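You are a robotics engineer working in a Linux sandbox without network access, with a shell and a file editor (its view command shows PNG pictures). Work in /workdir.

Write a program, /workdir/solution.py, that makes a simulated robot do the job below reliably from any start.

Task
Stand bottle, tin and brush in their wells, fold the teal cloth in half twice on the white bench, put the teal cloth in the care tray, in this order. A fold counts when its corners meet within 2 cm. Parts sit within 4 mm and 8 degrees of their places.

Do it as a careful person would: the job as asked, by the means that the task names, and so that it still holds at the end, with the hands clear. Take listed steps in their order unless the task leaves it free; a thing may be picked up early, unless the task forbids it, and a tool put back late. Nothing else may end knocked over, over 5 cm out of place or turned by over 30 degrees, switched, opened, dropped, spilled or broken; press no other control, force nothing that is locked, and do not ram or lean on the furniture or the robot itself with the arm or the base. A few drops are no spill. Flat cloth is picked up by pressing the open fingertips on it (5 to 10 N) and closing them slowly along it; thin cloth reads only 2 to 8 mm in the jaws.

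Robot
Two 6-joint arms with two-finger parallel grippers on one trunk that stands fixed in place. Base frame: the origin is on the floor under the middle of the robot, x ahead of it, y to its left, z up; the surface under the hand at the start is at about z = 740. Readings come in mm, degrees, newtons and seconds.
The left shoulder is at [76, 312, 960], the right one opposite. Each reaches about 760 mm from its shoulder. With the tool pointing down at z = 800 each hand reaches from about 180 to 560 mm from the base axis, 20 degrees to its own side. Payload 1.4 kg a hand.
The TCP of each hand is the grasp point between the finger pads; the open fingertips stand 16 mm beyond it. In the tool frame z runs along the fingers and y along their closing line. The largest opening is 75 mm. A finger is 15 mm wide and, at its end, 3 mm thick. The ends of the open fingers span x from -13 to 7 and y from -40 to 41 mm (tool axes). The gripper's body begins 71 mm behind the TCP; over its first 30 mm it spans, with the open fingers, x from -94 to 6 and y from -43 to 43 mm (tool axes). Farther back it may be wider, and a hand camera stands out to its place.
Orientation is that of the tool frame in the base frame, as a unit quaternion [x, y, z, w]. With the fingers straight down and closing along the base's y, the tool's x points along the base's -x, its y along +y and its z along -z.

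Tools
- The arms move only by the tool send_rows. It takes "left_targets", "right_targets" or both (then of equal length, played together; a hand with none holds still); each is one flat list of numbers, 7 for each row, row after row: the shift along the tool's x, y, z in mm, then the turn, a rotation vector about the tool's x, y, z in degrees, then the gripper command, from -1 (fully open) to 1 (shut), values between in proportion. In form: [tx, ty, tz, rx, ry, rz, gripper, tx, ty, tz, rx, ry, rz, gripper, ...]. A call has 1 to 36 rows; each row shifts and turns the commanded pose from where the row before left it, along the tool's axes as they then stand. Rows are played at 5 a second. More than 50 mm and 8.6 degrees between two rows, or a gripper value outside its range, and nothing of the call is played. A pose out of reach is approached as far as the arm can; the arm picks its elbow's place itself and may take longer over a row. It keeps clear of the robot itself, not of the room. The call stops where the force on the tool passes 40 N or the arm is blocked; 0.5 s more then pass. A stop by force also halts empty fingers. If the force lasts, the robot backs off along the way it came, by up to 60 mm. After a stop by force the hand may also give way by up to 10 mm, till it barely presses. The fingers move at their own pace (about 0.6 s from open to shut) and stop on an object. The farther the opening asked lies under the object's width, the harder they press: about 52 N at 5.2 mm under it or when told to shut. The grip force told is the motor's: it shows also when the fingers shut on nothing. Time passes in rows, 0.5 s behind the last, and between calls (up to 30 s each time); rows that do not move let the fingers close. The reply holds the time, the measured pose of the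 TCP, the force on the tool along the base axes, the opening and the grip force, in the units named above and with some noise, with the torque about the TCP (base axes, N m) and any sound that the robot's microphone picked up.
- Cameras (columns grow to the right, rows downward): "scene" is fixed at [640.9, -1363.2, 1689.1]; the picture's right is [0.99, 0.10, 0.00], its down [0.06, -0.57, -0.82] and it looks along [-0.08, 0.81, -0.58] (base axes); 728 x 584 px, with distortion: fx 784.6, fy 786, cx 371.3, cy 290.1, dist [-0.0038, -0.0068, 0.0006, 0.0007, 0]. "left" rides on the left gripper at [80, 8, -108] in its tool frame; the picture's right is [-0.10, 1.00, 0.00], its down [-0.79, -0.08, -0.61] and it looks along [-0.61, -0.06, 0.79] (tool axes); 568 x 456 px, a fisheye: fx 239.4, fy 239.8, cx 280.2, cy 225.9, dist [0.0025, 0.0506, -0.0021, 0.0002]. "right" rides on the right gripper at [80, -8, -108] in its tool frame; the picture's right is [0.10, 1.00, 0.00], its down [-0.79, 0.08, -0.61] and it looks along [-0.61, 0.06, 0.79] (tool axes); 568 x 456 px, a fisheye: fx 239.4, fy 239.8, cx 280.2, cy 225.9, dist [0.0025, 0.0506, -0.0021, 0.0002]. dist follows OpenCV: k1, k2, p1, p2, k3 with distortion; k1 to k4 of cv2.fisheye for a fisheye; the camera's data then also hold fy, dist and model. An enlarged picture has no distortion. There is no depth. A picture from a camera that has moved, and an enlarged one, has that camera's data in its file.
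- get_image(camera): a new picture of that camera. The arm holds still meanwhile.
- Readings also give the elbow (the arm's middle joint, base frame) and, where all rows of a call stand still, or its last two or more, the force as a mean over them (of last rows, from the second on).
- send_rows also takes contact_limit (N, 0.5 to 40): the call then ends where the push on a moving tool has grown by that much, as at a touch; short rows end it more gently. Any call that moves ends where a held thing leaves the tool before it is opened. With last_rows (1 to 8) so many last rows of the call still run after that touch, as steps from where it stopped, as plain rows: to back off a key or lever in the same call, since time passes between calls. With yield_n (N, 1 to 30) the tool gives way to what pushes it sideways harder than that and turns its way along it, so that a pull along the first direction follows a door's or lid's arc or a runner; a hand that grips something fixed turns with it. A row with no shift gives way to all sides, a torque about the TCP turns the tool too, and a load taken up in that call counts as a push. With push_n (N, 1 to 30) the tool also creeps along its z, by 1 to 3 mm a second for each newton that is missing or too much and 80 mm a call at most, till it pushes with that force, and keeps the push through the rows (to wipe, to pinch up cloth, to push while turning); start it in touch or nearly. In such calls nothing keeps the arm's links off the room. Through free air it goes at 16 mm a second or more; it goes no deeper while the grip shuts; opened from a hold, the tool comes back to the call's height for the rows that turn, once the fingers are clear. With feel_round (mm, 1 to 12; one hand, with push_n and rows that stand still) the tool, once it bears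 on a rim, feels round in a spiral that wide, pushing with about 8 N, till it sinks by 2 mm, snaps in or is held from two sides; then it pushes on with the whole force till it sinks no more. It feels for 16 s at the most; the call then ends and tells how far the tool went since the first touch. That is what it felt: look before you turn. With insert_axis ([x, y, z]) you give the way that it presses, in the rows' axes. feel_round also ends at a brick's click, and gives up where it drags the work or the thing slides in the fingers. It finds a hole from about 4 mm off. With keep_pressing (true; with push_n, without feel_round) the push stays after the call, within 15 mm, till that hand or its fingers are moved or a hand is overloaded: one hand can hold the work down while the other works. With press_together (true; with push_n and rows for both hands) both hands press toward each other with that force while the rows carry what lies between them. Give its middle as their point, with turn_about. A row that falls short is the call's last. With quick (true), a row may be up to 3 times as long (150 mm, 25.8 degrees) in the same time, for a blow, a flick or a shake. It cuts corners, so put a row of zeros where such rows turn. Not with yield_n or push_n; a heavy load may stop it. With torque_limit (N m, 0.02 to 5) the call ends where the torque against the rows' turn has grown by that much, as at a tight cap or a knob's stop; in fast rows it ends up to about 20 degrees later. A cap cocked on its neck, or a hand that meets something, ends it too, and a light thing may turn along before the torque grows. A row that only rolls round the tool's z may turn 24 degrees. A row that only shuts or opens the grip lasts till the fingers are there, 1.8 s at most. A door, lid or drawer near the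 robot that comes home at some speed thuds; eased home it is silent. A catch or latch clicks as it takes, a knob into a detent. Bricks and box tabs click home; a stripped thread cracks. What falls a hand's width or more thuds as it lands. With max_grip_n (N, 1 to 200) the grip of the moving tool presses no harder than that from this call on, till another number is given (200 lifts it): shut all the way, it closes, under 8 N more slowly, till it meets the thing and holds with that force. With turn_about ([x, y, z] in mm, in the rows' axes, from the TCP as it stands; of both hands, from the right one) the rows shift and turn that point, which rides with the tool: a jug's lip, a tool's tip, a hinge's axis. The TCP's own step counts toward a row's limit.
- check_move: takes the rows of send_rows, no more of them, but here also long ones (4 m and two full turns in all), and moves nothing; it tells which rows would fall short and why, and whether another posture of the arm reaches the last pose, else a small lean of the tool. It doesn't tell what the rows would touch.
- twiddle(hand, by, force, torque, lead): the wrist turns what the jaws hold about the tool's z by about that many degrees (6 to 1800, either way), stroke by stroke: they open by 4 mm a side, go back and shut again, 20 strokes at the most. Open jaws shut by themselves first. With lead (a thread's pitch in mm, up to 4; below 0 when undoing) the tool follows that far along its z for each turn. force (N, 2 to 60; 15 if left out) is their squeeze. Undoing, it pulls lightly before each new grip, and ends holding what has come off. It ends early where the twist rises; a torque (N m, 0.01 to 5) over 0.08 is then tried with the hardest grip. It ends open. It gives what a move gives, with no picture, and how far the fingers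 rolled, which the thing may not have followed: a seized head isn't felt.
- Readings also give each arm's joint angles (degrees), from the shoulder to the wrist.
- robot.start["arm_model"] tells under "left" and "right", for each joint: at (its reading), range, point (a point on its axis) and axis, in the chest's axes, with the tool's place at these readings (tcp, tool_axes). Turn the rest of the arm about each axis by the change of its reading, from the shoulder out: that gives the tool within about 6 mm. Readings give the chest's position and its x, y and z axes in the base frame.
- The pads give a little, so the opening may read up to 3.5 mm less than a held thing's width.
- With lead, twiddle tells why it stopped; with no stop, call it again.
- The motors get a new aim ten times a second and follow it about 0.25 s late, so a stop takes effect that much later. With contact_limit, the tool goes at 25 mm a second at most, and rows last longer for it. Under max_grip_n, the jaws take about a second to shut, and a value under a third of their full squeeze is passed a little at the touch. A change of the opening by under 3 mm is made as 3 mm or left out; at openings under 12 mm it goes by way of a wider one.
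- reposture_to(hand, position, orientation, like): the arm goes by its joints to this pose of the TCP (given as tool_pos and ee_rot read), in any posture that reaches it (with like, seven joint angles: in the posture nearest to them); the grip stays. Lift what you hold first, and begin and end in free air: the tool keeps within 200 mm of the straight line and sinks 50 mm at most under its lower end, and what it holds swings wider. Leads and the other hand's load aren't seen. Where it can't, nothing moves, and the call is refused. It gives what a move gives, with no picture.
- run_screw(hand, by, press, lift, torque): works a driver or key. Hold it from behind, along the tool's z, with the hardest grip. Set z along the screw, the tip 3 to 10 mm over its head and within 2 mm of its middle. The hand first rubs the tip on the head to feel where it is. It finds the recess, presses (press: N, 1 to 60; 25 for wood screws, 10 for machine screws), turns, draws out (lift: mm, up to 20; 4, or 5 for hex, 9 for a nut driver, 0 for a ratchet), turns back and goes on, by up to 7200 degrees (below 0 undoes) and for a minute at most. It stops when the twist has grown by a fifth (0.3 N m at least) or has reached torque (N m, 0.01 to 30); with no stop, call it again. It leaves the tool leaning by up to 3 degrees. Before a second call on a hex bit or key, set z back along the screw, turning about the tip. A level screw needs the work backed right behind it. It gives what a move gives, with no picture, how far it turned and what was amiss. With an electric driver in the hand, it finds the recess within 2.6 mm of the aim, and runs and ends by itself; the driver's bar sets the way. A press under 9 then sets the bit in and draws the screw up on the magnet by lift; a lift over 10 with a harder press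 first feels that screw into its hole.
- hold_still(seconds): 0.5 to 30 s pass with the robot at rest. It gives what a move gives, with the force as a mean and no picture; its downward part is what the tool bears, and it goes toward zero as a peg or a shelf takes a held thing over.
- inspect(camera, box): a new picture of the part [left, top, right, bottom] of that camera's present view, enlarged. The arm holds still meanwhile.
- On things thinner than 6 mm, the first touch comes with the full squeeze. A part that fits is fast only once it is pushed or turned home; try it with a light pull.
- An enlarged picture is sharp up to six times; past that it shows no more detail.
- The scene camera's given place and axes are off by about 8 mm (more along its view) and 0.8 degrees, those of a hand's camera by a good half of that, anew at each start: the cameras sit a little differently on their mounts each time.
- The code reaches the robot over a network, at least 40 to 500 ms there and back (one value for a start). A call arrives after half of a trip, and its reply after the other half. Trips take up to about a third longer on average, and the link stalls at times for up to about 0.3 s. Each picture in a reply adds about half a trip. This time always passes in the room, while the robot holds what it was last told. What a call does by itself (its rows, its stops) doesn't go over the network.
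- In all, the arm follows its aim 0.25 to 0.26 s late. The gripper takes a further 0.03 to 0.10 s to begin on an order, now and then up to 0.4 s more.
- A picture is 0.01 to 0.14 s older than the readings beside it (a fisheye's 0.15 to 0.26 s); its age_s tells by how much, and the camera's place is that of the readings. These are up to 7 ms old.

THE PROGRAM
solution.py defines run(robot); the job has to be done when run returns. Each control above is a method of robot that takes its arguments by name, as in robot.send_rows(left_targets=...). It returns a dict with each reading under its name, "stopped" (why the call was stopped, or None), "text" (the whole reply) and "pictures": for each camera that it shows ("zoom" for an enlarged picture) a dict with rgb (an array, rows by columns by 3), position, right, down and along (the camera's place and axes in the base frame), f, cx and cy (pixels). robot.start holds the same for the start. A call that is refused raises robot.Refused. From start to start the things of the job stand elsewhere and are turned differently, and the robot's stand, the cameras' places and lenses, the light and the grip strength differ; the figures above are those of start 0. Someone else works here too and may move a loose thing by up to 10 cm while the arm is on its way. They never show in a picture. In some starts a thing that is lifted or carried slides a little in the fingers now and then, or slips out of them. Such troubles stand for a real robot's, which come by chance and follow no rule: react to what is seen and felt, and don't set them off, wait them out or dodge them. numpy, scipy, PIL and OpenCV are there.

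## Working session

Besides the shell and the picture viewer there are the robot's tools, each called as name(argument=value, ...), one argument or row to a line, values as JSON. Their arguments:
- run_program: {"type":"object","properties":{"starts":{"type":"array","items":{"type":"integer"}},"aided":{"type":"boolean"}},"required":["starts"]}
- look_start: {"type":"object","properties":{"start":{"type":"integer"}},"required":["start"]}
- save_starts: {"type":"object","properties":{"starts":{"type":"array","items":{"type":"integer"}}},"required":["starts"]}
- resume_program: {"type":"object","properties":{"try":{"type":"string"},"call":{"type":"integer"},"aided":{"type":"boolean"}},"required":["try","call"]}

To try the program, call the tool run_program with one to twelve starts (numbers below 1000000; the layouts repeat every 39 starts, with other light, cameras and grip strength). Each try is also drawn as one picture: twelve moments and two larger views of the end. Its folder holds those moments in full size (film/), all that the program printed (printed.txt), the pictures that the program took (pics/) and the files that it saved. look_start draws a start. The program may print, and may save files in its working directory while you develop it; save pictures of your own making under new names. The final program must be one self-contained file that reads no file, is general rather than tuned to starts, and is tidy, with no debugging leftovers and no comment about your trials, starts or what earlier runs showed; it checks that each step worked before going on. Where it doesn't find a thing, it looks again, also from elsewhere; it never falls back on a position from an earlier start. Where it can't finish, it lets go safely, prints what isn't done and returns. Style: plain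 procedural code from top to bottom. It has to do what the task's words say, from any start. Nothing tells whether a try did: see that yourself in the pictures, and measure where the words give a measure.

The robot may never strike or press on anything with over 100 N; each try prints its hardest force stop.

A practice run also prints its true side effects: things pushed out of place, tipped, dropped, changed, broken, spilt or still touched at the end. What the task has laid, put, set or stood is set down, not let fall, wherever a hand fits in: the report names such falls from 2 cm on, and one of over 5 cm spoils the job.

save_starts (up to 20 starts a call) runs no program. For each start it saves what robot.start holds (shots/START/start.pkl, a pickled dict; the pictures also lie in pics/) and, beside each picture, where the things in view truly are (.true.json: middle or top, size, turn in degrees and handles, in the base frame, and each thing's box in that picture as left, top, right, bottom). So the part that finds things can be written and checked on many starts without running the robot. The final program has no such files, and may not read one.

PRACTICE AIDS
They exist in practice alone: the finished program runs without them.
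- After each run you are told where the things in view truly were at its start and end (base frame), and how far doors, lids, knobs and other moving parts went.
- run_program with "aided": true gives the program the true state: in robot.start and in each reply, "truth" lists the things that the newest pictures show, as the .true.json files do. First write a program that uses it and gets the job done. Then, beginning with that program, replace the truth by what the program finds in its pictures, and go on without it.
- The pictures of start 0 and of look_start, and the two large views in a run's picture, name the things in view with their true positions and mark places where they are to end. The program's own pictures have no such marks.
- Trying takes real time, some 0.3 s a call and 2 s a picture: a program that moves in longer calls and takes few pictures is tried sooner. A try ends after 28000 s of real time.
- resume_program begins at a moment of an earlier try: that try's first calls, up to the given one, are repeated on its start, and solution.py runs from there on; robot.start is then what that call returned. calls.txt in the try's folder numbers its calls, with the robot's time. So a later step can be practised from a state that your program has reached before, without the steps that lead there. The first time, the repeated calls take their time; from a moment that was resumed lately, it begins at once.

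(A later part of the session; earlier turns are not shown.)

```bash
cd /workdir; cat src/e_plan.py src/e_things.py
```

```text
# ---------------------------------------------------------------- planning round the things on the bench

# Each thing as upright blocks with round corners: half length, half width, corner radius, bottom and top.
BLOCKS = {'bottle': [(20, 20, 20, 0, 92), (12, 12, 12, 92, 114)], 'tin': [(24, 24, 24, 0, 32)], 'brush': [(40, 15.5, 4, 0, 36)]}
THICKNESS = {'bottle': 40.0, 'tin': 48.0, 'brush': 31.0}
TIP_HEIGHTS = {'bottle': (50.0, 62.0), 'tin': (19.5,), 'brush': (20.0,)}
BACK_OFF = {'bottle': 72.0, 'tin': 45.0, 'brush': 45.0}
SAFE = BENCH + 175.0


def outside(points, pose, block):
    """How far points lie outside a block that stands at pose."""
    hx, hy, r, bottom, top = block
    p = (points - pose[0]) @ pose[1]
    q = np.abs(p[..., :2]) - [hx - r, hy - r]
    d = np.stack([norm(np.maximum(q, 0)) + np.minimum(q.max(-1), 0) - r, np.maximum(bottom - p[..., 2], p[..., 2] - top)], -1)
    return norm(np.maximum(d, 0)) + np.minimum(d.max(-1), 0)


def hand_points(side, opening):
    """Points on the fingers and in the camera's view of them, and points on the rest of the hand, in the tool frame."""
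    key = (side, round(opening))
    if key not in S.setdefault('clouds', {}):
        fingers = [np.linspace(f[a], f[b], 5) for f in finger_points(opening)
                   for a, b in ((0, 4), (1, 5), (2, 6), (3, 7), (4, 8), (5, 9), (6, 10), (7, 11), (9, 11), (5, 11))]
        body = [[x, y, z] for x in np.linspace(-94, 7, 7) for y in np.linspace(-44, 44, 7) for z in (-62, -82, -101)]
        motor = [[-44 + 32 * np.cos(a), 32 * np.sin(a), z] for a in np.arange(0, 6.2, 0.785) for z in (-120, -145, -170, -195)]
        camera = [[x, 8 * SIGN[side] + y, z] for x in (20, 45, 62, 80, 98) for y in (-20, 0, 20) for z in (-128, -110, -92 if x > 50 else -105)]
        view = [np.linspace([80, 0, -108], [10, y, 10], 7) for y in (-12, 12)]
        S['clouds'][key] = np.concatenate(fingers + view), np.array(body + motor + camera)
    return S['clouds'][key]


def thing_points(name):
    return np.concatenate([rounded_box(hx, hy, r, 10.0)[0] + z * UP for hx, hy, r, bottom, top in BLOCKS[name]
                           for z in np.linspace(bottom, top, 2 + int((top - bottom) / 20))])


def points_at(name, pose):
    return thing_points(name) @ pose[1].T + pose[0]


def free_space(points, spare=(), tray=True):
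    """How far points keep off the things and the tray."""
    gaps = [outside(points, pose, block).min() for name, pose in S['things'].items() if name not in spare for block in BLOCKS[name]]
    if tray:
        gaps.append(outside(points, (at(S['tray'], BENCH), rotv([0, 0, S['tray'][2]])), (*TRAY_HALF, 12, 0, 24)).min())
    return min(gaps, default=99.0)


def clearance(side, pose, opening, target=None):
    """How far the hand keeps off everything; its fingers may be at the target and low over bench and tray."""
    fingers, rest = (points @ pose[1].T + pose[0] for points in hand_points(side, opening))
    return min(free_space(fingers, [target], tray=False), free_space(rest), rest[:, 2].min() - BENCH)


def backed(pose, by):
    return pose[0] - by * pose[1][:, 2], pose[1]


def raised(pose, by):
    return pose[0] + by * UP, pose[1]


def within(pose, other):
    """The other pose as seen from pose."""
    return (other[0] - pose[0]) @ pose[1], pose[1].T @ other[1]


def onto(pose, local):
    return pose[0] + pose[1] @ local[0], pose[1] @ local[1]


def hand_for(place, held):
    """The pose of the hand that puts the held thing at place."""
    R = place[1] @ held[1].T
    return place[0] - R @ held[0], R


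def standing(p, yaw=0.0):
    return np.asarray(p, float), rotv([0, 0, yaw])


def upright(place):
    return place[1][2, 2] > 0.7


def middle_of(name, place):
    return place[0] + place[1][:, 2] * BLOCKS[name][-1][4] / 2


def grip_on(name, place, yaw, pitch, height):
    """The hand's pose with the lowest corners of its fingers at this height on a standing thing, or low on one that lies."""
    R = tool(yaw, pitch)
    drop = max(-(R @ [6, 0, 16])[2], -(R @ [-9, 0, 16])[2])
    tips = place[0] + place[1][:, 2] * height - (0 if upright(place) else THICKNESS[name] / 2 - 9) * UP
    return tips + drop * UP - at(R @ [0, 0, 9], 0), R


def worth(side, name, pose, opening, lift):
    """How good a pose at a thing is, with its ways in and out; below zero it will not do."""
    other_hand = arm_base(SIDES[side == 'left']) + [225, 0, 0]
    room = min(room_at(side, pose), room_at(side, raised(pose, lift)), norm((pose[0] - other_hand)[:2]) - 200)
    if room < 0:
        return room - 50
    ways = [backed(pose, BACK_OFF[name] * k) for k in (0, 0.5, 1)]
    room = min(room, room_at(side, ways[-1]))
    gap = min(clearance(side, way, opening, name) for way in ways)
    spin = abs(joints_for(side, *pose)[0][5])
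    return min(room, gap - 3, 0) * 10 + min(room, 14) * 0.7 + min(gap, 16) - 0.025 * spin if min(room, gap - 3) >= 0 else min(room, gap - 3)


def long_axis(name, place):
    """The level axis across which a thing has to be gripped, or None."""
    return place[1][:, 2] if not upright(place) else place[1][:, 0] if name == 'brush' else None


def yaws_for(side, name, place):
    if long_axis(name, place) is None:
        return heading(place[0] - arm_base(side)) + np.arange(-105.0, 106.0, 15.0)
    return heading(long_axis(name, place)) + np.array([0, 180.0])


def places_for(side, name, goal, held):
    """The poses in which the held thing may be set at goal, with the hand's for each."""
    if name == 'brush' and goal[1] is not None:
        radial = along(heading(goal[0] - arm_base(side)) + 90)
        turns = [rotv(-radial * lean) @ rotv([0, 0, turn]) @ goal[1] for turn in (0, 180) for lean in (0, 2, 4, 6, 9, 12, 16, 20, 24)]
        places = [(goal[0] + np.abs(R[2, :2]) @ [36, 13] * UP, R) for R in turns]
    else:
        places = [standing(goal[0], yaw) for yaw in range(0, 360, 10)]
    return [(place, hand_for(place, held)) for place in places]


def best_place(side, name, goal, held, lift):
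    """The best of those poses: its worth, the thing's and the hand's."""
    rated = []
    for place, pose in places_for(side, name, goal, held):
        value, lean = worth(side, name, pose, THICKNESS[name] + 14, lift), np.degrees(np.arccos(min(place[1][2, 2], 1.0)))
        if side == 'left' and name == 'brush' and value >= 0:
            value = min(value, max(worth('right', name, grip_on(name, place, yaw, 5, 20), 57, 15) for yaw in yaws_for('right', name, place)))
        rated.append((value if value < 0 else max(value - 1.5 * lean, 0.1 - lean / 300), place, pose))
    return max(rated, key=lambda r: r[0])


def best_grip(side, name, goals, lift):
    """The grip on a thing that best serves to set it at one of the goals: its worth, the hand's pose and that goal."""
    place, best = S['things'][name], (-np.inf, None, None)
    for height in TIP_HEIGHTS[name]:
        for pitch in sorted(range(-30, 71, 5), key=lambda a: abs(a - 15)):
            cost = 0.06 * abs(pitch - 15) + 0.2 * (height - TIP_HEIGHTS[name][0])
            grips = [grip_on(name, place, yaw, pitch, height) for yaw in yaws_for(side, name, place)]
            value, grip = max(((worth(side, name, g, THICKNESS[name] + 26, 18), g) for g in grips), key=lambda r: r[0])
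            for goal in goals:
                if value - cost * (value > 0) <= best[0]:
                    break
                both = min(value, best_place(side, name, goal, within(grip, place), lift)[0])
                both = both if both < 0 else max(both - cost, 0.0)
                if both > best[0]:
                    best = both, grip, goal
    return best


def handover_spots():
    """Places well inside the cloth that lie about as near to one arm as to the other."""
    outline = S['corners'][:, :2].astype(np.float32)
    grid = [p for p in level_grid(S['corners'].mean(0), (180, 180), 15.0).reshape(-1, 3)
            if cv2.pointPolygonTest(outline, tuple(p[:2]), True) > 55 and free_space(p[None] + 10 * UP) > 70]
    return [(min(grid, key=lambda p: sum((norm((p - arm_base(s))[:2]) - r) ** 2 for s, r in zip(SIDES, radii))), None)
            for radii in ((450, 430), (540, 430))] if grid else []


def way_gap(side, poses, opening, name=None, held=None):
    """The least clearance and the least room of the joints along straight lines through poses."""
    gap = room = 99.0
    for a, b in zip(poses, poses[1:]):
        for pose in straight(a, b, int(row_count(a, b, 15.0, 8.0)) + 1):
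            gap, room = min(gap, clearance(side, pose, opening, name)), min(room, room_at(side, pose))
            if held is not None:
                points = points_at(name, onto(pose, held))
                gap = min(gap, free_space(points, [name]), points[:, 2].min() - BENCH)
    return gap, room


def carry_way(side, name, held, start, end, sag):
    """The lowest free way for a held thing between two poses of the hand, raised by the sag of the loaded arm."""
    across = np.cross(UP, unit(at(end[0] - start[0], 0)))
    best = (-np.inf, None)
    shapes = [(rise, bow, late) for rise in (0, 20, 40, 70, 110) for bow in (0, -50, 50, -100, 100, -150, 150) for late in ((5, 3, 1, 0) if rise == 0 else (0,))]
    for rise, bow, late in sorted(shapes, key=lambda w: w[0] + 0.15 * abs(w[1]) - w[2]):
        low = min(start[0][2], end[0][2])
        level = max(low + rise, end[0][2])
        way = [(at(start[0], max(start[0][2], low + rise)), start[1])]
        for k, (p, R) in enumerate(straight(start, end, 8), 1):
            z = way[0][0][2] + (level - way[0][0][2]) * np.clip((k - late) / 2, 0, 1)
            way.append((at(p + across * bow * np.sin(np.pi * k / 8), z), R))
        way = [leaned(side, raised(pose, sag), 1.0, 24) for pose in way + [end]]
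        gap = way_gap(side, [raised(pose, -sag) for pose in way], THICKNESS[name], name, held)[0]
        room = min(room_at(side, pose) for pose in way)
        value = min(gap - min(9.0, way_gap(side, [end, end], THICKNESS[name], name, held)[0] - 1), room)
        if value > best[0]:
            best = value, way
        if value >= 0:
            break
    return best[1]


def over(side, pose):
    """The pose at a height where nothing is in the way, drawn toward the arm's base as far as its reach asks."""
    if pose[0][2] >= SAFE:
        return pose
    home = unit(at(arm_base(side) - pose[0], 0)) * np.sign(norm((arm_base(side) - pose[0])[:2]) - 330)
    for back in range(0, 120, 10):
        high = leaned(side, (at(pose[0] + home * back, SAFE), pose[1]), 4.0, 14)
        if room_at(side, high) >= 4:
            break
    return high


def go_to(robot, goals):
    """Takes empty hands to poses, over the things where the straight way is not free."""
    ways = {}
    for s, pose in goals.items():
        here = true_pose(s, S['aim'][s])
        gap, room = way_gap(s, [here, pose], width(s)) if row_count(here, pose, 130.0, 50.0) < 1 else (0, 0)
        ways[s] = [pose] if gap > 8 and room > 0 else [over(s, here), over(s, pose), pose]
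    return travel(robot, ways)


# ---------------------------------------------------------------- bottle, tin, brush and their wells in pictures

def lathe(profile):
    return np.array([r * along(a) + z * UP for r, z in profile for a in range(0, 360, 6)])


def brush_back(hx=40.0, hy=15.4, bottom=16.3, top=36.0, r=5.3):
    ball = [np.cos(np.radians(e)) * along(a) + np.sin(np.radians(e)) * UP for a in range(0, 360, 15) for e in range(-90, 91, 15)]
    middles = [[sx * (hx - r), sy * (hy - r), z] for sx in (-1, 1) for sy in (-1, 1) for z in (bottom + r, top - r)]
    return (np.array(middles)[:, None] + r * np.array(ball)).reshape(-1, 3)


def share(c, i, j):
    return (c[..., i] - c[..., j]) / (c[..., i] + c[..., j] + 0.06)


def lid_shade(c):
    return np.sqrt(np.maximum(share(c, 0, 1), 0.0) + 0.03)


def wood_shade(c):
    return np.maximum(share(c, 0, 2), 0.0)


def cap_shade(c):
    return 0.5 * share(c, 1, 0) - 0.6 * np.sqrt(c[..., 2])


def body_shade(c):
    return np.sqrt(c[..., 0])


# The parts of each thing that stand out: their points, what rises toward their inside, and up to which height their outline shows.
PARTS = {'bottle': [(lathe([(11.8, 96.1), (11.8, 112.7), (10.5, 114.0)]), cap_shade, 200),
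                    (lathe([(19.3, 0.0), (20.3, 1.0), (20.3, 72.0)]), body_shade, 71)],
         'tin': [(lathe([(22.0, 32.0)]), lid_shade, 200), (lathe([(23.2, 0.7), (23.2, 20.0)]), body_shade, 19)],
         'brush': [(brush_back(), wood_shade, 200)]}


def is_green(c):
    return (share(c, 1, 0) > 0.1) & (share(c, 1, 2) > 0.0)


def is_pale(c):
    return (np.abs(share(c, 0, 1)) < 0.09) & (np.abs(share(c, 1, 2)) < 0.09) & (c[..., 1] > 0.4)


def is_red(c):
    return (share(c, 0, 1) > 0.1) & (share(c, 0, 1) > 1.6 * share(c, 1, 2))


def is_wood(c):
    return (share(c, 1, 2) > 0.09) & (share(c, 0, 1) > 0.05) & (share(c, 0, 1) < 1.6 * share(c, 1, 2))


def is_plain(c):
    return share(c, 0, 2) < 0.1


def hoops(rings, hx=0.0, hy=0.0):
    """Points and normals on rings (radius, height, slope of the normal) round a level rectangle."""
    points, normals = [], []
    for r, z, slope in rings:
        ring, inward = rounded_box(hx + r, hy + r, r, max(r / 2.5, hx / 4))
        points.append(ring + z * UP)
        normals.append(np.sin(np.radians(slope)) * UP - np.cos(np.radians(slope)) * inward)
    return np.concatenate(points), np.concatenate(normals)


# The patches of colour on and round each thing: points, normals, colour, and the share of them that has it.
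PATCHES = {'bottle': [(*hoops([(7, 114, 90), (11.8, 100, 0), (11.8, 109, 0)]), is_green, 1.0),
                      (*hoops([(19, 79, 25), (16.5, 85, 35)]), is_pale, 1.0),
                      (*hoops([(20.3, 65, 0)]), is_green, 0.4), (*hoops([(20, 6, 0), (20, 20, 0)]), is_pale, 0.9)],
           'tin': [(*hoops([(11, 32, 90), (19, 32, 90)]), is_red, 1.0), (*hoops([(32, 32, 90)]), is_plain, 0.8)],
           'brush': [(*hoops([(2, 36, 90), (9, 36, 90), (15, 22, 0), (15, 30, 0)], 25), is_wood, 1.0),
                     (*hoops([(42, 30, 90)], 25), is_plain, 0.8)]}


def rests(name, toppled):
    """The ways in which a thing may rest: its foot from the point under its middle, and its axes."""
    if not toppled:
        return [standing(np.zeros(3), yaw) for yaw in (range(0, 180, 10) if name == 'brush' else [0])]
    turns = [rotv([0, 0, yaw]) @ rotv([90, 0, 0]) for yaw in range(0, 360, 10)]
    return [(THICKNESS[name] / 2 * UP - R[:, 2] * BLOCKS[name][-1][4] / 2, R) for R in turns]


def spot_thing(cam, name, places, toppled=False):
    """The pose at one of these places that best explains the colours of a picture, and how well (0 to 1)."""
    masks = [test(colours(cam)).astype(np.float32) for _, _, test, _ in PATCHES[name]]
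    hidden = hand_mask(cam) if 'hand' in cam else np.zeros(masks[0].shape, np.uint8)
    best = None, 0.0
    for foot, R in rests(name, toppled):
        uv = project(cam, places + foot + R @ PATCHES[name][0][0].mean(0))
        keep = in_view(cam, uv)
        keep[keep] = masks[0][uv[keep, 1].astype(int), uv[keep, 0].astype(int)] > 0
        feet = places[keep][:30000] + foot
        score = np.ones(len(feet))
        for (points, normals, _, enough), mask in zip(PATCHES[name], masks):
            if len(feet):
                world = feet[:, None] + points @ R.T
                uv = project(cam, world)
                faced = np.sum(unit(cam['position'] - world) * (normals @ R.T), 2) > 0.25
                shown = faced & in_view(cam, uv) & (sample(hidden, uv) == 0)
                part = ((sample(mask, uv) * shown).sum(1) + 0.5 * enough) / (0.6 * shown.sum(1) + 0.4 * faced.sum(1) + 0.5)
                score *= 0.97 * np.minimum(part / enough, 1.0) + 0.03 * part
                feet, score = feet[score > 0.25], score[score > 0.25]
        if len(feet) and score.max() > best[1]:
            peak = (score > score.max() - 0.02) & (norm(feet - feet[np.argmax(score)]) < 10)
            best = (feet[peak].mean(0), R), score.max()
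    return best


def silhouette(cam, pose, points, count=90):
    """Points on the outline of a convex part, in its own frame, with their pixels and inward normals."""
    uv = project(cam, points @ pose[1].T + pose[0])
    hull = cv2.convexHull(uv.astype(np.float32), returnPoints=False)[:, 0]
    hull = np.r_[hull, hull[0]]
    run = np.r_[0, np.cumsum(norm(np.diff(uv[hull], axis=0)))]
    marks = np.linspace(0, run[-1], count, endpoint=False)
    local = np.stack([np.interp(marks, run, points[hull, i]) for i in range(3)], -1)
    uv = project(cam, local @ pose[1].T + pose[0])
    t = unit(np.roll(uv, -1, 0) - np.roll(uv, 1, 0))
    n = np.stack([-t[:, 1], t[:, 0]], -1)
    return local, uv, n * np.sign(np.sum((uv.mean(0) - uv) * n))


def shifted(pose, x, axes, pivot):
    """The pose shifted by x[:3] and turned about pivot by x[3:], both along axes."""
    turn = rotv(axes @ x[3:])
    return pivot + turn @ (pose[0] - pivot) + axes @ x[:3], turn @ pose[1]


def fit_edges(cam, pose, edges, spread, axes, pivot, reaches):
    """Fits a pose to what edges finds. Gives it and the share of the edges in view that agree."""
    scale = cam['f'] / norm(pivot - cam['position'])
    x, agree = np.zeros(6), 0.0

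    def misfit(x):
        p, R = shifted(pose, x, axes, pivot)
        return np.r_[np.sum((project(cam, local @ R.T + p) - hits) * n, 1) / blur, 2 * x / spread]
    for reach in reaches:
        local, hits, n, sought = edges(shifted(pose, x, axes, pivot), max(reach * scale, 1.5))
        if len(local) < 15:
            return pose, 0.0
        blur = max(0.5, reach * scale / 4)
        fit = least_squares(misfit, x, loss=robust(len(local)), x_scale=spread, max_nfev=20)
        x, agree = fit.x, np.sum(np.abs(fit.fun[:-6]) < 2) / sought
    return shifted(pose, x, axes, pivot), agree


def robust(count):
    """A loss that forgives outliers among the first residuals, but not among the rest."""
    def loss(z):
        out = np.array([np.log1p(z), 1 / (1 + z), -1 / (1 + z) ** 2])
        out[:, count:] = z[count:], np.ones(len(z) - count), np.zeros(len(z) - count)
        return out
    return loss


def fit_thing(cam, name, pose, spread, axes=np.eye(3), pivot=None, reaches=(5, 3, 1.5, 0.8), sunk=-1.0):
    """Fits a thing's pose to its outline, of which what lies under sunk is hidden. Gives it and the share that agrees."""
    shades = [shade(colours(cam)) for _, shade, _ in PARTS[name]]

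    def edges(pose, reach):
        found, sought = [], 0
        for (points, shade, top), image in zip(PARTS[name], shades):
            local, uv, n = silhouette(cam, pose, points)
            hits, rise = steepest(cam, image, uv, n, reach, either=shade is body_shade)
            shown = (local[:, 2] < top) & (local[:, 2] > sunk) & in_view(cam, uv) & ~behind_hand(cam, uv)
            ok = shown & (rise > 0.014)
            found.append((local[ok], hits[ok], n[ok]))
            sought += shown.sum()
        return (*(np.concatenate(column) for column in zip(*found)), max(sought, 45))
    pivot = pose[0] + 0.5 * BLOCKS[name][-1][4] * pose[1][:, 2] if pivot is None else pivot
    return fit_edges(cam, pose, edges, np.asarray(spread, float), axes, pivot, reaches)


def well_of(name):
    """The pose of a thing that stands in its well."""
    return standing(in_tray(S['tray'], [*WELLS[name][:2], 4.0]), S['tray'][2] + 90)


def covers(cam, name, pose):
    """The part of a picture that a thing at pose covers."""
    mask = np.zeros(cam['rgb'].shape[:2], np.uint8)
    uv = project(cam, (thing_points(name) * [1.06, 1.06, 1.02] - 0.5 * UP) @ pose[1].T + pose[0])
    return cv2.fillConvexPoly(mask, cv2.convexHull(np.round(uv).astype(np.int32)), 1)


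def rim_of(name):
    """Points on both edges of a well's rim, in the tray's frame, and the directions in which the rim lies from them."""
    x, y, z, hx, hy, r = WELLS[name]
    rim, inward = rounded_box(hx, hy, r, 2.5)
    return np.r_[rim, rim + (1.7 if name == 'brush' else 2.55) * inward] + [x, y, z], np.r_[inward, -inward]


def tray_ridges():
    """The same for all the light ridges of the tray."""
    wall, inward = rounded_box(TRAY_HALF[0] - 5, TRAY_HALF[1] - 5, 7.0, 2.5)
    divider = np.array([[77.5, y, 24.0] for y in np.arange(-104, 105, 2.5)])
    parts = [rim_of(name) for name in WELLS] + [(wall + 23.5 * UP, -inward), (divider, np.tile([-1.0, 0, 0], (len(divider), 1)))]
    return [np.concatenate(column) for column in zip(*parts)]


def fit_well(cam, name, hidden, guess, span):
    """The pose of a well within span of guess, from the light ridge of its rim, and the share of the rim that agrees."""
    light = np.log(cv2.GaussianBlur(colours(cam).mean(2), (0, 0), 0.8) + 0.03)
    hidden, well = hidden | hand_mask(cam), well_of(name)

    def shows(uv):
        return in_view(cam, uv) & (sample(hidden, uv) == 0)
    points, toward = tray_ridges()
    near = (norm(points[:, :2] - WELLS[name][:2]) < 62) & shows(project(cam, in_tray(S['tray'], points)))
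    if near.sum() < 30:
        return well, 0.0
    shifts = np.concatenate([level_grid(guess - well[0] + z * UP, (span, span), 0.6).reshape(-1, 1, 3) for z in (-2.0, 0.0, 2.0)])
    on, off = (project(cam, in_tray(S['tray'], points[near] + d * toward[near]) + shifts) for d in (0.9, -0.9))
    shown = shows(on) & shows(off)
    rises = np.tanh(3 * (sample(light, on) - sample(light, off))) * shown
    score, shifts = rises.sum(1) / (shown.sum(1) + 0.2 * near.sum()), shifts[:, 0]
    points, toward = rim_of(name)
    local, toward = (in_tray(S['tray'], points) - well[0]) @ well[1], toward @ rotv([0, 0, 90])

    def edges(pose, reach):
        points = local @ pose[1].T + pose[0]
        hits, n, rise = edge_search(cam, light, points, np.cross(toward, UP) @ pose[1].T, toward @ pose[1].T, reach)
        shown = shows(project(cam, points))
        ok = shown & (rise > 0.008)
        return local[ok], hits[ok], n[ok], max(shown.sum(), 50)
    fits, sight_line = [], unit(well[0] - cam['position'])
    for _ in range(5 if span > 5 else 2):
        shift = shifts[np.argmax(score)]
        fits.append(fit_edges(cam, (well[0] + shift, well[1]), edges, np.array([4, 4, 3, 0.7, 0.7, 2.0]), np.eye(3),
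                              well[0] + local.mean(0)[2] * UP, (1.5, 1.0, 0.6)))
        score[norm(np.cross(shifts - shift, sight_line)) < 2.2] = -np.inf
    return max(fits, key=lambda f: f[1])
```

```bash
cd /workdir; cat src/e_wells.py src/y_dev.py; cat dev/a23.py dev/a28.py dev/cl.sh dev/lib.py dev/ed.py
```

```text
# ---------------------------------------------------------------- standing the things in their wells

# How far a thing may be from where it is thought to be: on a level top, anyhow, and in the fingers.
ON_LEVEL = np.array([6, 6, 1.5, 1.5, 1.5, 8])
ANYHOW = np.array([10, 10, 8, 10, 10, 10])
IN_HAND = np.array([5, 1, 5, 1.5, 8, 1.5])
WIDE = (12, 7, 4, 2, 1)


def zoom_on(robot, camera, points, margin):
    return close_up(robot, camera, np.concatenate([points + margin * d for d in np.r_[np.eye(3), -np.eye(3)]]))


def refit(robot, camera, name, pose):
    """The pose of a thing that lies free near pose, fitted in an enlarged picture; None where it is not there."""
    cam = zoom_on(robot, camera, points_at(name, pose), 14.0)
    sunk = WELLS[name][2] if norm(pose[0] - well_of(name)[0]) < 10 else -1.0
    found, agree = fit_thing(cam, name, pose, ON_LEVEL, reaches=WIDE[1:], sunk=sunk)
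    if agree < 0.75:
        other, better = fit_thing(cam, name, pose, ANYHOW, reaches=WIDE, sunk=sunk)
        if better > max(agree + 0.15, 0.7):
            found, agree = other, better
    log_fit('free', name, found, [agree])  #DEV
    return found if agree > 0.55 else None


def search(robot, camera, name, places):
    """Looks for a thing at these places in a new picture. Gives its pose or None."""
    cam = picture(robot, camera)
    for toppled in (False, True) if name == 'bottle' else (False,):
        left = places
        for _ in range(3):
            guess, score = spot_thing(cam, name, left, toppled)
            log('spot', name, camera, toppled, None if guess is None else guess[0], score)  #DEV
            if score < 0.55:
                break
            found = refit(robot, camera, name, guess)
            if found:
                return found
            left = left[norm(left - at(middle_of(name, guess), BENCH)) > 30]
    return None


def find_thing(robot, name):
    """Looks for a thing all over the bench, with the scene camera and then from the hands. Gives whether it found it."""
    views = [('scene', None)] + [(s, leaned(s, (at(arm_base(s) + r * along(a * SIGN[s]), BENCH + 205), tool(a * SIGN[s] + turn))))
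                                 for s in SIDES for r, a, turn in ((260, 0, 0), (400, 10, 0), (400, -25, 40), (300, -50, 0))]
    for camera, pose in views:
        park(robot, [s for s in SIDES if s != camera])
        if pose:
            travel(robot, {camera: pose})
            wait(robot, [camera])
        found = search(robot, camera, name, bench_points((480, 720), 3.0))
        if found:
            S['things'][name] = found
            return True
    S['things'].pop(name, None)
    return False


def look_again(robot, side, name):
    """Looks from a hand for a thing at or round its last place. Gives whether it found it."""
    pose = S['things'][name]
    picture(robot, side)
    found = refit(robot, side, name, pose) or search(robot, side, name, level_grid(at(pose[0], BENCH), (140, 140), 2.5).reshape(-1, 3))
    S['things'][name] = found or pose
    return found is not None


def shift_with(grip, name, old, new):
    """The hand's pose after a thing has turned out to lie at new instead of old."""
    axes = long_axis(name, old), long_axis(name, new)
    turn = rotv([0, 0, 0 if axes[0] is None or axes[1] is None else wrap(heading(axes[1]) - heading(axes[0]), 180)])
    return middle_of(name, new) + turn @ (grip[0] - middle_of(name, old)), turn @ grip[1]


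def holds(side):
    return width(side) > 8 and squeeze(side) > 15


def seen_in_hand(robot, side, name, held):
    """The pose of a held thing in the hand, which it may have slid or turned in."""
    hand = where(side)
    pose, pads = onto(hand, held), hand[0] + 8 * hand[1][:, 2]
    cam = zoom_on(robot, side, points_at(name, pose), 8.0)
    fits = [fit_thing(cam, name, pose, IN_HAND, hand[1], pads)]
    if fits[0][1] < 0.7:
        drops = range(0, 70, 10) if name == 'bottle' else (0, 8)
        cam = zoom_on(robot, side, np.r_[points_at(name, pose), points_at(name, raised(pose, -drops[-1]))], 18.0)
        guesses = [shifted(raised(pose, -drop), np.array([0, 0, 0, 0, turn, 0.0]), hand[1], pads) for drop in drops for turn in (0, -14, 14)]
        fits += [fit_thing(cam, name, guess, 2 * IN_HAND, hand[1], pads, WIDE) for guess in guesses]
    pose, agree = max(fits, key=lambda f: f[1])
    log_fit('held', name, pose, [fits[0][1], agree], within(held, within(hand, pose)))  #DEV
    return within(hand, pose) if agree > 0.5 else held


def back_off(robot, side, name):
    take_up([side], 0.5)
    move(robot, {side: leaned(side, backed(where(side), BACK_OFF[name]), 0.0, 12)}, step=12)


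def pick(robot, side, name, grip):
    """Takes hold of a thing, looking at it on the way there. Gives its pose in the hand, or None."""
    planned, aim = S['things'][name], grip
    set_grip(robot, [side], 75)
    for stage in ('over', 'before', 'at'):
        before = backed(aim, BACK_OFF[name])
        if stage == 'at':
            found = not any(correct(robot, {side: backed(aim, by)}, step=12.0) for by in (14.0, 1.0))
            found = found and refit(robot, side, name, S['things'][name])
            S['things'][name] = found or S['things'][name]
        else:
            go_to(robot, {side: over(side, before) if stage == 'over' else before})
            wait(robot, [side])
            found = look_again(robot, side, name) or stage == 'over'
        last, aim = aim, shift_with(grip, name, planned, S['things'][name])
        if not found or row_count(last, aim, 12.0, 8.0) > 1 or upright(planned) != upright(S['things'][name]):
            return back_off(robot, side, name) if stage == 'at' else None
    settle(robot, {side: aim}, 1.3, 2)
    held = within(where(side), found)
    set_grip(robot, [side], 0)
    if not holds(side):
        wait(robot, [side], 2)
    if not holds(side) or abs(width(side) - THICKNESS[name]) > 7:
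        set_grip(robot, [side], 75, 2)
        return back_off(robot, side, name)
    return held[0] - [0, middle_of(name, held)[1], 0], held[1]


def sag_of(side):
    return max((S['aim'][side][0] - reading(side)[0])[2], 0.0)


def hoist(robot, side, name, held):
    """Lifts a held thing just clear of the bench, or of the tray where that is under it. Gives the hand's pose there."""
    points = points_at(name, onto(where(side), held))
    at_tray = outside(points, standing(at(S['tray'], BENCH), S['tray'][2]), (*TRAY_HALF, 12, 0, 999)).min() < 12
    pose = raised(where(side), max(BENCH + (36 if at_tray else 19) - points[:, 2].min(), 0.0))
    for _ in range(3):
        if where(side)[0][2] < pose[0][2] - 4 and holds(side):
            move(robot, {side: leaned(side, raised(pose, sag_of(side)), 1.0, 24)}, step=8)
    return pose


def bring(robot, side, name, held, goal, lift):
    """Carries a held thing to lift over goal. Gives its pose in the hand, or None where it is lost, and whether it got there."""
    for _ in range(4):
        start = hoist(robot, side, name, held)
        if not holds(side):
            break
        held = seen_in_hand(robot, side, name, held)
        if points_at(name, onto(where(side), held))[:, 2].min() < BENCH + 9:
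            continue
        value, _, pose = best_place(side, name, goal, held, lift)
        if value < -8 and goal[1] is not None:
            break
        end = raised(pose, lift)
        if not move(robot, {side: carry_way(side, name, held, start, end, sag_of(side))}, step=22):
            correct(robot, {side: leaned(side, end, 3.0, 10)})
        if not holds(side):
            break
        picture(robot, side)
        held = seen_in_hand(robot, side, name, held)
        if norm(onto(where(side), held)[0] - goal[0] - lift * UP) < 16:
            return held, True
    if not holds(side):
        S['things'][name] = standing(at(onto(where(side), held)[0], BENCH), heading(onto(where(side), held)[1][:, 0]))
    return held if holds(side) else None, False


def lower(robot, side, pose, heights):
    """Lets a loaded hand down onto pose by steps, righting it on the way. Gives how far over pose it came to rest."""
    for height in heights:
        correct(robot, {side: raised(pose, height)}, step=6.0)
    nudge(robot, {side: -(where(side)[0][2] - pose[0][2] + 3) * UP}, step=3.5)
    return where(side)[0][2] - pose[0][2]


def release(robot, side, name):
    """Lets what the thing stands on bear the load, opens and draws back."""
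    here, there = S['aim'][side], raised(reading(side), -1.5)
    rows = straight(here, there, 1 + int(row_count(here, there, 5.0, 2.0)))
    play(robot, {side: [(*pose, S['grip'][side]) for pose in rows]})
    set_grip(robot, [side], THICKNESS[name] + 14, 2)
    back_off(robot, side, name)


def set_down(robot, side, name, held, goal):
    """Stands a held thing at a free place, or straight under the hand where it can't get there. Gives whether it stands."""
    held, there = bring(robot, side, name, held, goal, 19)
    if held:
        pose = best_place(side, name, goal, held, 19)[2]
        if not there:
            pose = raised(where(side), BENCH - points_at(name, onto(where(side), held))[:, 2].min())
        lower(robot, side, pose, (10, 4))
        foot, axes = onto(where(side), held)
        S['things'][name] = standing(at(foot, CLOTH_LEVEL), heading(axes[:, 0]))
        release(robot, side, name)
    return held is not None


def offset_from(cam, place, pose):
    """How far pose lies beside place, once it is slid along the line of sight to the level of place."""
    line = pose[0] - cam['position']
    return pose[0] - place[0] - line * (pose[0][2] - place[0][2]) / line[2]


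def seen_well(robot, side, name, held, guess, span):
    """The pose of the well under a held thing with the picture that shows it; None where it is not there."""
    cam = zoom_on(robot, side, np.r_[around(guess, 36, 20), points_at(name, (guess, well_of(name)[1]))[::3]], 9.0)
    well, agree = fit_well(cam, name, covers(cam, name, onto(where(side), held)), guess, span)
    log_fit('well', name, well, [agree], within(well_of(name), well))  #DEV
    return (standing(well[0], heading(well[1][:, 0])) if agree > 0.6 else None), cam


def nearest_place(side, name, goal, held, lift):
    return min(places_for(side, name, goal, held), key=lambda option: row_count(where(side), raised(option[1], lift), 10.0, 1.0))


def centre_brush(robot, side, held, well):
    """Slides the brush, whose bristles have play in their well, to the middle of it."""
    for _ in range(3):
        held = seen_in_hand(robot, side, 'brush', held)
        seen, cam = seen_well(robot, side, 'brush', held, well[0], 3.0)
        if not seen or not holds(side):
            break
        off = offset_from(cam, nearest_place(side, 'brush', seen, held, 0)[0], onto(where(side), held))
        log('centre', off)  #DEV
        if not 1.3 < norm(off) < 9:
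            break
        settle(robot, {side: (where(side)[0] - off + 0.5 * UP, where(side)[1])}, 0.7, 3)


def seat(robot, name, held):
    """Stands the thing in the right hand in its well, else on the cloth. Gives whether it has set it down."""
    side, depth = 'right', WELLS[name][2] - 4
    for attempt in range(4):
        held, there = bring(robot, side, name, held, well_of(name), 34)
        well = seen_well(robot, side, name, held, well_of(name)[0], 9.0)[0] if there else None
        if not well:
            break
        pose = nearest_place(side, name, well, held, 34)[1]
        pose = pose[0] + min(attempt, 1) * 1.5 * along(120 * attempt), pose[1]
        short = lower(robot, side, pose, (26, depth + 5, depth + 1.5))
        if 3 < short < depth - 4:
            nudge(robot, {side: -8 * UP}, step=2.0)
        log('short', short, where(side)[0] - pose[0])  #DEV
        if holds(side) and short < depth - 4:
            if name == 'brush':
                centre_brush(robot, side, held, well)
            release(robot, side, name)
            S['things'][name] = well
            if look_again(robot, side, name):
                off = offset_from(S[side + '_view'], well, S['things'][name])
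                log('seated?', off, S['things'][name][0][2] - well[0][2], vec_of(within(well, S['things'][name])[1]))  #DEV
                if norm(off) < 7 and S['things'][name][1][2, 2] > np.cos(np.radians(6)):
                    S['things'][name] = well_of(name)
                    S['seated'].append(name)
            return True
    return held is not None and set_down(robot, side, name, held, handover_spots()[0])


def stand_in_well(robot, name):
    """Takes a thing to its well, by way of the cloth where the right hand can't do it alone. Gives whether it is there."""
    known = handed = False
    for _ in range(12):
        if not known and not find_thing(robot, name):
            break
        side = 'right'
        value, grip, goal = best_grip(side, name, [well_of(name)], 34)
        if value < (-8 if handed else 2):
            options = [(*best_grip(s, name, handover_spots(), 19), s) for s in SIDES]
            value, grip, goal, side = max(options, key=lambda option: option[0])
        log('PLAN', name, side, value, S['things'][name][0], goal[0])  #DEV
        if value < -12:
            break
        park(robot, [s for s in SIDES if s != side])
        planned = S['things'][name]
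        held = pick(robot, side, name, grip)
        if not held:
            known, handed = norm(S['things'][name][0] - planned[0]) > 5, False
            continue
        known = handed = seat(robot, name, held) if goal[1] is not None else set_down(robot, side, name, held, goal)
        if name in S['seated']:
            return True
        if not known:
            set_grip(robot, [side], 75)
            go_to(robot, {side: over(side, where(side))})
            known = look_again(robot, side, name)
        if goal[1] is not None:
            find_tray(robot)
    return False


# ---- dev helpers
import time, pickle
DEV = {'log': open('log.txt', 'w'), 'pics': [], 'snaps': [], 't0': time.time()}
np.set_printoptions(suppress=True, precision=1, linewidth=200)


def log(*a):
    print(*a, file=DEV['log'], flush=True)


def say(*a):
    print(*a); log(*a)


def note(reply):
    if 'left_tool_pos' in reply:
        S['last'] = reply
    if 'truth' in reply:
        DEV['truth'] = reply['truth']
    DEV['calls'] = DEV.get('calls', -1) + 1
    return reply


def log_play(paths, options):
    r = S['last']
    for s in paths:
        p, R = reading(s)
        log(f"  #{DEV['calls']} t{r['t']} {s[0]} n{len(paths[s])} p{where(s)[0]} d{p - S['aim'][s][0]} dR{vec_of(R @ S['aim'][s][1].T)} F{force(s)} w{width(s)} g{r[s + '_grasp_force']}", options or '', r['stopped'] or '')
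    extra = [l for l in r['text'].split('\n') if not l.startswith(('left_', 'right_', 'chest', 't:', 'right joints', 'left joints', 'stopped'))]
    extra = [l for l in extra if not l.startswith('stops so far')]
    if extra: log('     TEXT', extra)


def log_picture(name, cam):
    DEV['pics'].append((DEV['calls'], name, {k: v for k, v in cam.items() if k != 'rgb'}, {t['name'] + ('_top' if 'top' in t else ''): t for t in DEV.get('truth', [])}))
    log(f"  #{DEV['calls']} picture {name}", 'zoom' if 'model' not in cam else '')


def log_learn(cam, righted, seen):
    side = cam['side']
    if seen:
        log('  learn', side, 'before', seen[0] - cam['position'], vec_of(seen[1].T @ axes_of(cam)), 'after', seen[0] - righted['position'], vec_of(seen[1].T @ axes_of(righted)), 'tips', len(S['tips'][side]), S['errors'][side])
    else:
        log('  learn', side, 'nothing')


def truth(name, key='centre'):
    for t in DEV.get('truth', []):
        if name in t['name'] and key in t:
            return t


def snap(robot, centre, half):
    DEV['snaps'].append(close_up(robot, 'scene', around(np.array(centre, float), half))['rgb'])


def hand_snap(robot, side):
    DEV['snaps'].append(picture(robot, side)['rgb'])


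def tip_snap(robot, side):
    DEV['snaps'].append(picture(robot, side, [184, 130, 384, 290])['rgb'])


def sheet(cols=5, w=340, name='sheet.png'):
    ims = []
    for i in DEV['snaps']:
        k = min(w / i.shape[1], w * .8 / i.shape[0]); im = np.zeros((int(w * .8), w, 3), np.uint8)
        j = cv2.resize(i[:, :, ::-1], (int(i.shape[1] * k), int(i.shape[0] * k)), interpolation=cv2.INTER_AREA)
        im[:j.shape[0], :j.shape[1]] = j[:im.shape[0], :im.shape[1]]; cv2.putText(im, str(len(ims)), (4, 18), 0, .6, (0, 0, 255), 2); ims.append(im)
    while len(ims) % cols: ims.append(ims[0] * 0)
    if ims: cv2.imwrite(name, np.vstack([np.hstack(ims[i:i + cols]) for i in range(0, len(ims), cols)]))


def true_corners(tag='', out=None):
    t = truth('cloth')
    if not t: return None
    c = np.array(t['own_corners'])
    (out or log)(tag, 'CLOTH', c.astype(int).tolist(), 'top', t['top_z'], 'open', t['lies_open'], 'd03 %.0f d12 %.0f d01 %.0f d23 %.0f d02 %.0f d13 %.0f' % tuple(norm(c[i] - c[j]) for i, j in ((0, 3), (1, 2), (0, 1), (2, 3), (0, 2), (1, 3))))
    return c


def plain_state():
    return {k: v for k, v in S.items() if k != 'last'}


def finish_dev():
    sheet()
    pickle.dump({'pics': DEV['pics'], 'S': plain_state()}, open('dev.pkl', 'wb'))
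    log('real time', time.time() - DEV['t0'])


NAMES = {'bottle': 'polish bottle', 'tin': 'wax tin', 'brush': 'upholstery brush'}


def log_fit(kind, name, pose, agree, change=None):
    t = truth(NAMES[name]) if kind != 'well' else None
    mid = pose[0] + pose[1][:, 2] * BLOCKS[name][-1][4] / 2
    DEV['pics'][-1][2]['tag'] = (kind, name, pose)
    log('  FIT', kind, name, np.round(agree, 2).tolist(), 'foot', pose[0], 'tilt', np.degrees(pose[1][:2, 2]), '' if change is None else f'change {change[0]} {vec_of(change[1])}',
        '' if not t else f"true {t['centre']} tilt {t['tilt']} err {mid - t['centre']}")


def log_cloth(tag, *more):
    t = truth('cloth')
    cams = [m for m in more if isinstance(m, dict) and 'rgb' in m]
    more = [m for m in more if not (isinstance(m, dict) and 'rgb' in m)]
    if cams: DEV['snaps'].append(cams[0]['rgb'])
    if tag == 'measured': more += [S['corners'][:, :2].astype(int).tolist(), side_lengths(S['corners'])]
    log(tag, *more)
    if t:
        c = np.array(t['own_corners'], float)
        if 'T' not in DEV:
            m = S['corners'][:, :2]; a = c[:, :2] - c[:, :2].mean(0); b = m - m.mean(0)
            ang = np.degrees(np.arctan2(np.sum(a[:, 0] * b[:, 1] - a[:, 1] * b[:, 0]), np.sum(a * b)))
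            DEV['T'] = (rotv([0, 0, ang]), at(c.mean(0), 0), at(m.mean(0), 0))
        R, a, b = DEV['T']; c = (c - a) @ R.T + b
        log('   TRUE', np.round(c).astype(int).tolist(), 'top', t['top_z'], 'open', t['lies_open'], 'd03 %.0f d12 %.0f d01 %.0f d23 %.0f d02 %.0f d13 %.0f' % tuple(norm(c[i] - c[j]) for i, j in ((0, 3), (1, 2), (0, 1), (2, 3), (0, 2), (1, 3))))


def dev_grips(robot, sides):
    for s in sides:
        DEV['snaps'].append(picture(robot, s, [150, 110, 410, 320])['rgb'])


def dev_top(robot, side, middle, yaw):
    set_grip(robot, [side], 75)
    carry(robot, {side: [(at(middle, BENCH + 110) - 10 * along(yaw), yaw)]})
    wait(robot, [side])
    cam = picture(robot, side)
    grid = level_grid(np.zeros(3), (130, 130), 0.8)[::-1, ::-1].transpose(1, 0, 2) @ rotv([0, 0, yaw]).T + at(middle, BENCH + 8) - 26 * along(yaw + 90)
    im = sample(cam['rgb'], project(cam, grid)).copy()
    im[::25, ::25] = 255, 0, 0
    DEV['snaps'].append(im)


def dev_rel(robot, tag, centre=None, half=150):
    t = truth('cloth')
    snap(robot, centre if centre is not None else np.array(t['centre'], float), half)
    t = truth('cloth')
    if t:
        c = np.array(t['own_corners'], float)
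        say(tag, 'c3', c[3].astype(int).tolist(), str((c[:3] - c[3]).astype(int).tolist()).replace(', ', ','), 'max %.0f' % norm(c[:, None] - c[None]).max())


def resumed(robot):
    import os, re
    n = int(re.search(r'start(\d+)', os.getcwd()).group(1))
    begin(robot)
    S.update(SAVED[n])
    for camera in ('scene', *SIDES): picture(robot, camera)
    DEV['T'] = (np.eye(3), np.zeros(3), np.zeros(3))
    return n
import sys,glob,re,ast,numpy as np
for d in sorted(glob.glob(f'/workdir/runs/{sys.argv[1]}_start*'),key=lambda d:(int(d.split('start')[1])%39,int(d.split('start')[1]))):
    L=open(d+'/log.txt').read().replace('np.float64','').split('\n')
    out=[d.split('_')[-1]]
    for i,l in enumerate(L):
        if l.startswith('PINCH'): out.append('P'+re.sub(r'[\[\] ]','',l[5:].split(')] [')[0])+')')
        if l.startswith('PAR'): out.append('\n     '+l)
        if l.startswith(('measured','end')) and i+1<len(L) and 'TRUE' in L[i+1]:
            c=np.array(ast.literal_eval(L[i+1].split('TRUE')[1].split('top')[0].strip()))
            D=np.linalg.norm(c[:,None]-c[None],axis=2)
            if D[0,3]>200: continue
            if D[0,1]>200: out.append(f"F1 c0-c3{(c[0]-c[3]).tolist()} c1-c2{(c[1]-c[2]).tolist()}".replace(', ',','))
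            else: out.append(f"{'END' if l.startswith('end') else 'F2'} {(c[:3,:2]-c[3,:2]).tolist()} max {D.max():.0f}".replace(', ',','))
        if 'stopped' in l or 'TEXT' in l: out.append('!'+l.split('stopped')[-1][:60] if 'stopped' in l else '!'+l[12:90])
    print(' '.join(out))
import sys,glob,re,ast,numpy as np
np.set_printoptions(suppress=True,precision=0,linewidth=200)
def nums(l): return [float(x) for x in re.findall(r'-?\d+\.?\d*',l.replace('float64',''))]
for run in sys.argv[1:]:
  for d in sorted(glob.glob(f'/workdir/runs/{run}_start*'),key=lambda d:(int(d.split('start')[1])%39,int(d.split('start')[1]))):
    L=open(d+'/log.txt').read().split('\n')
    def T(tag,after=0):
        i=[i for i,l in enumerate(L) if l.startswith(tag) and i>after][0]
        return i,np.array(ast.literal_eval(L[i+1].split('TRUE')[1].split('top')[0].strip()))
    try:
        i,a=T('dragged'); j,b=T('near the end'); k,c=T('measured',j)
    except Exception: continue
    rel=np.array(nums([l for l in L[j:] if l.startswith('release')][0])[:6]).reshape(2,3)
    dep=nums([l for l in L if l.startswith('PINCH')][0])[-2:]
    par=([l for l in L if l.startswith('PAR')]+[''])[0][4:9]
    print(d[-12:].split('/')[-1],par if run>='027' else '', *[f"| dep {dep[s]:.0f} len {a[3-s,0]-a[s,0]:.0f} far {b[3-s,0]-a[3-s,0]:3.0f} {c[3-s,0]-b[3-s,0]:3.0f} tail {c[s,0]-rel[s,0]:.0f} z{rel[s,2]-740:.0f} err {c[s,0]-c[3-s,0]:3.0f}" for s in (0,1)])
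#!/bin/bash
# short cloth log of a run folder
grep -vE "^  #[0-9]+ (t[0-9.]+ [lr] n[0-9]+ p.*[0-9}] +$|picture)|FIT|^spot|learn|^pressed" $1/log.txt | sed -n '/^measured/,$p' | sed 's/np.float64//g; s/array//g; s/  */ /g' | cut -c1-${2:-200}
import glob,os,json
_cwd=os.getcwd(); os.makedirs('/tmp/w',exist_ok=True); _src=''.join(open(f).read() for f in sorted(glob.glob('/workdir/src/[a-y]_*.py'))); os.chdir('/tmp/w'); open('/tmp/w/all.py','w').write(_src); exec(compile(_src,'/tmp/w/all.py','exec')); os.chdir(_cwd)
np.set_printoptions(suppress=True,precision=1,linewidth=200)
def load_run(d):
    D=pickle.load(open(d+'/dev.pkl','rb')); files=sorted(f for f in glob.glob(d+'/pics/*.png') if not os.path.basename(f).startswith('000'))
    out=[]
    for (n,name,cam,tr),f in zip(D['pics'],files):
        cam=dict(cam); cam['rgb']=cv2.imread(f)[:,:,::-1].copy(); cam['n']=n; cam['name']=name; cam['truth']=tr; cam['file']=f
        if 'model' not in cam and name!='scene' and 'white' not in cam: cam['white']=white_of([c for c in out if c['name']==name and 'model' in c][-1])
        out.append(cam)
    return out,D['S']
def show(ims,cols=3,w=500,name='/workdir/dev/last.png'):
    DEV['snaps']=ims; sheet(cols,w,name)
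def dots(im,uv,col=(255,0,0),r=1.0):
    for u,v in np.asarray(uv).reshape(-1,2):
        if abs(u)<1e4 and abs(v)<1e4: cv2.circle(im,(int(u*16),int(v*16)),int(r*16),col,-1,16,4)
    return im
def edit(path,pairs):
    s=open(path).read()
    for a,b in pairs:
        assert a in s, a
        s=s.replace(a,b,1)
    open(path,'w').write(s)
```

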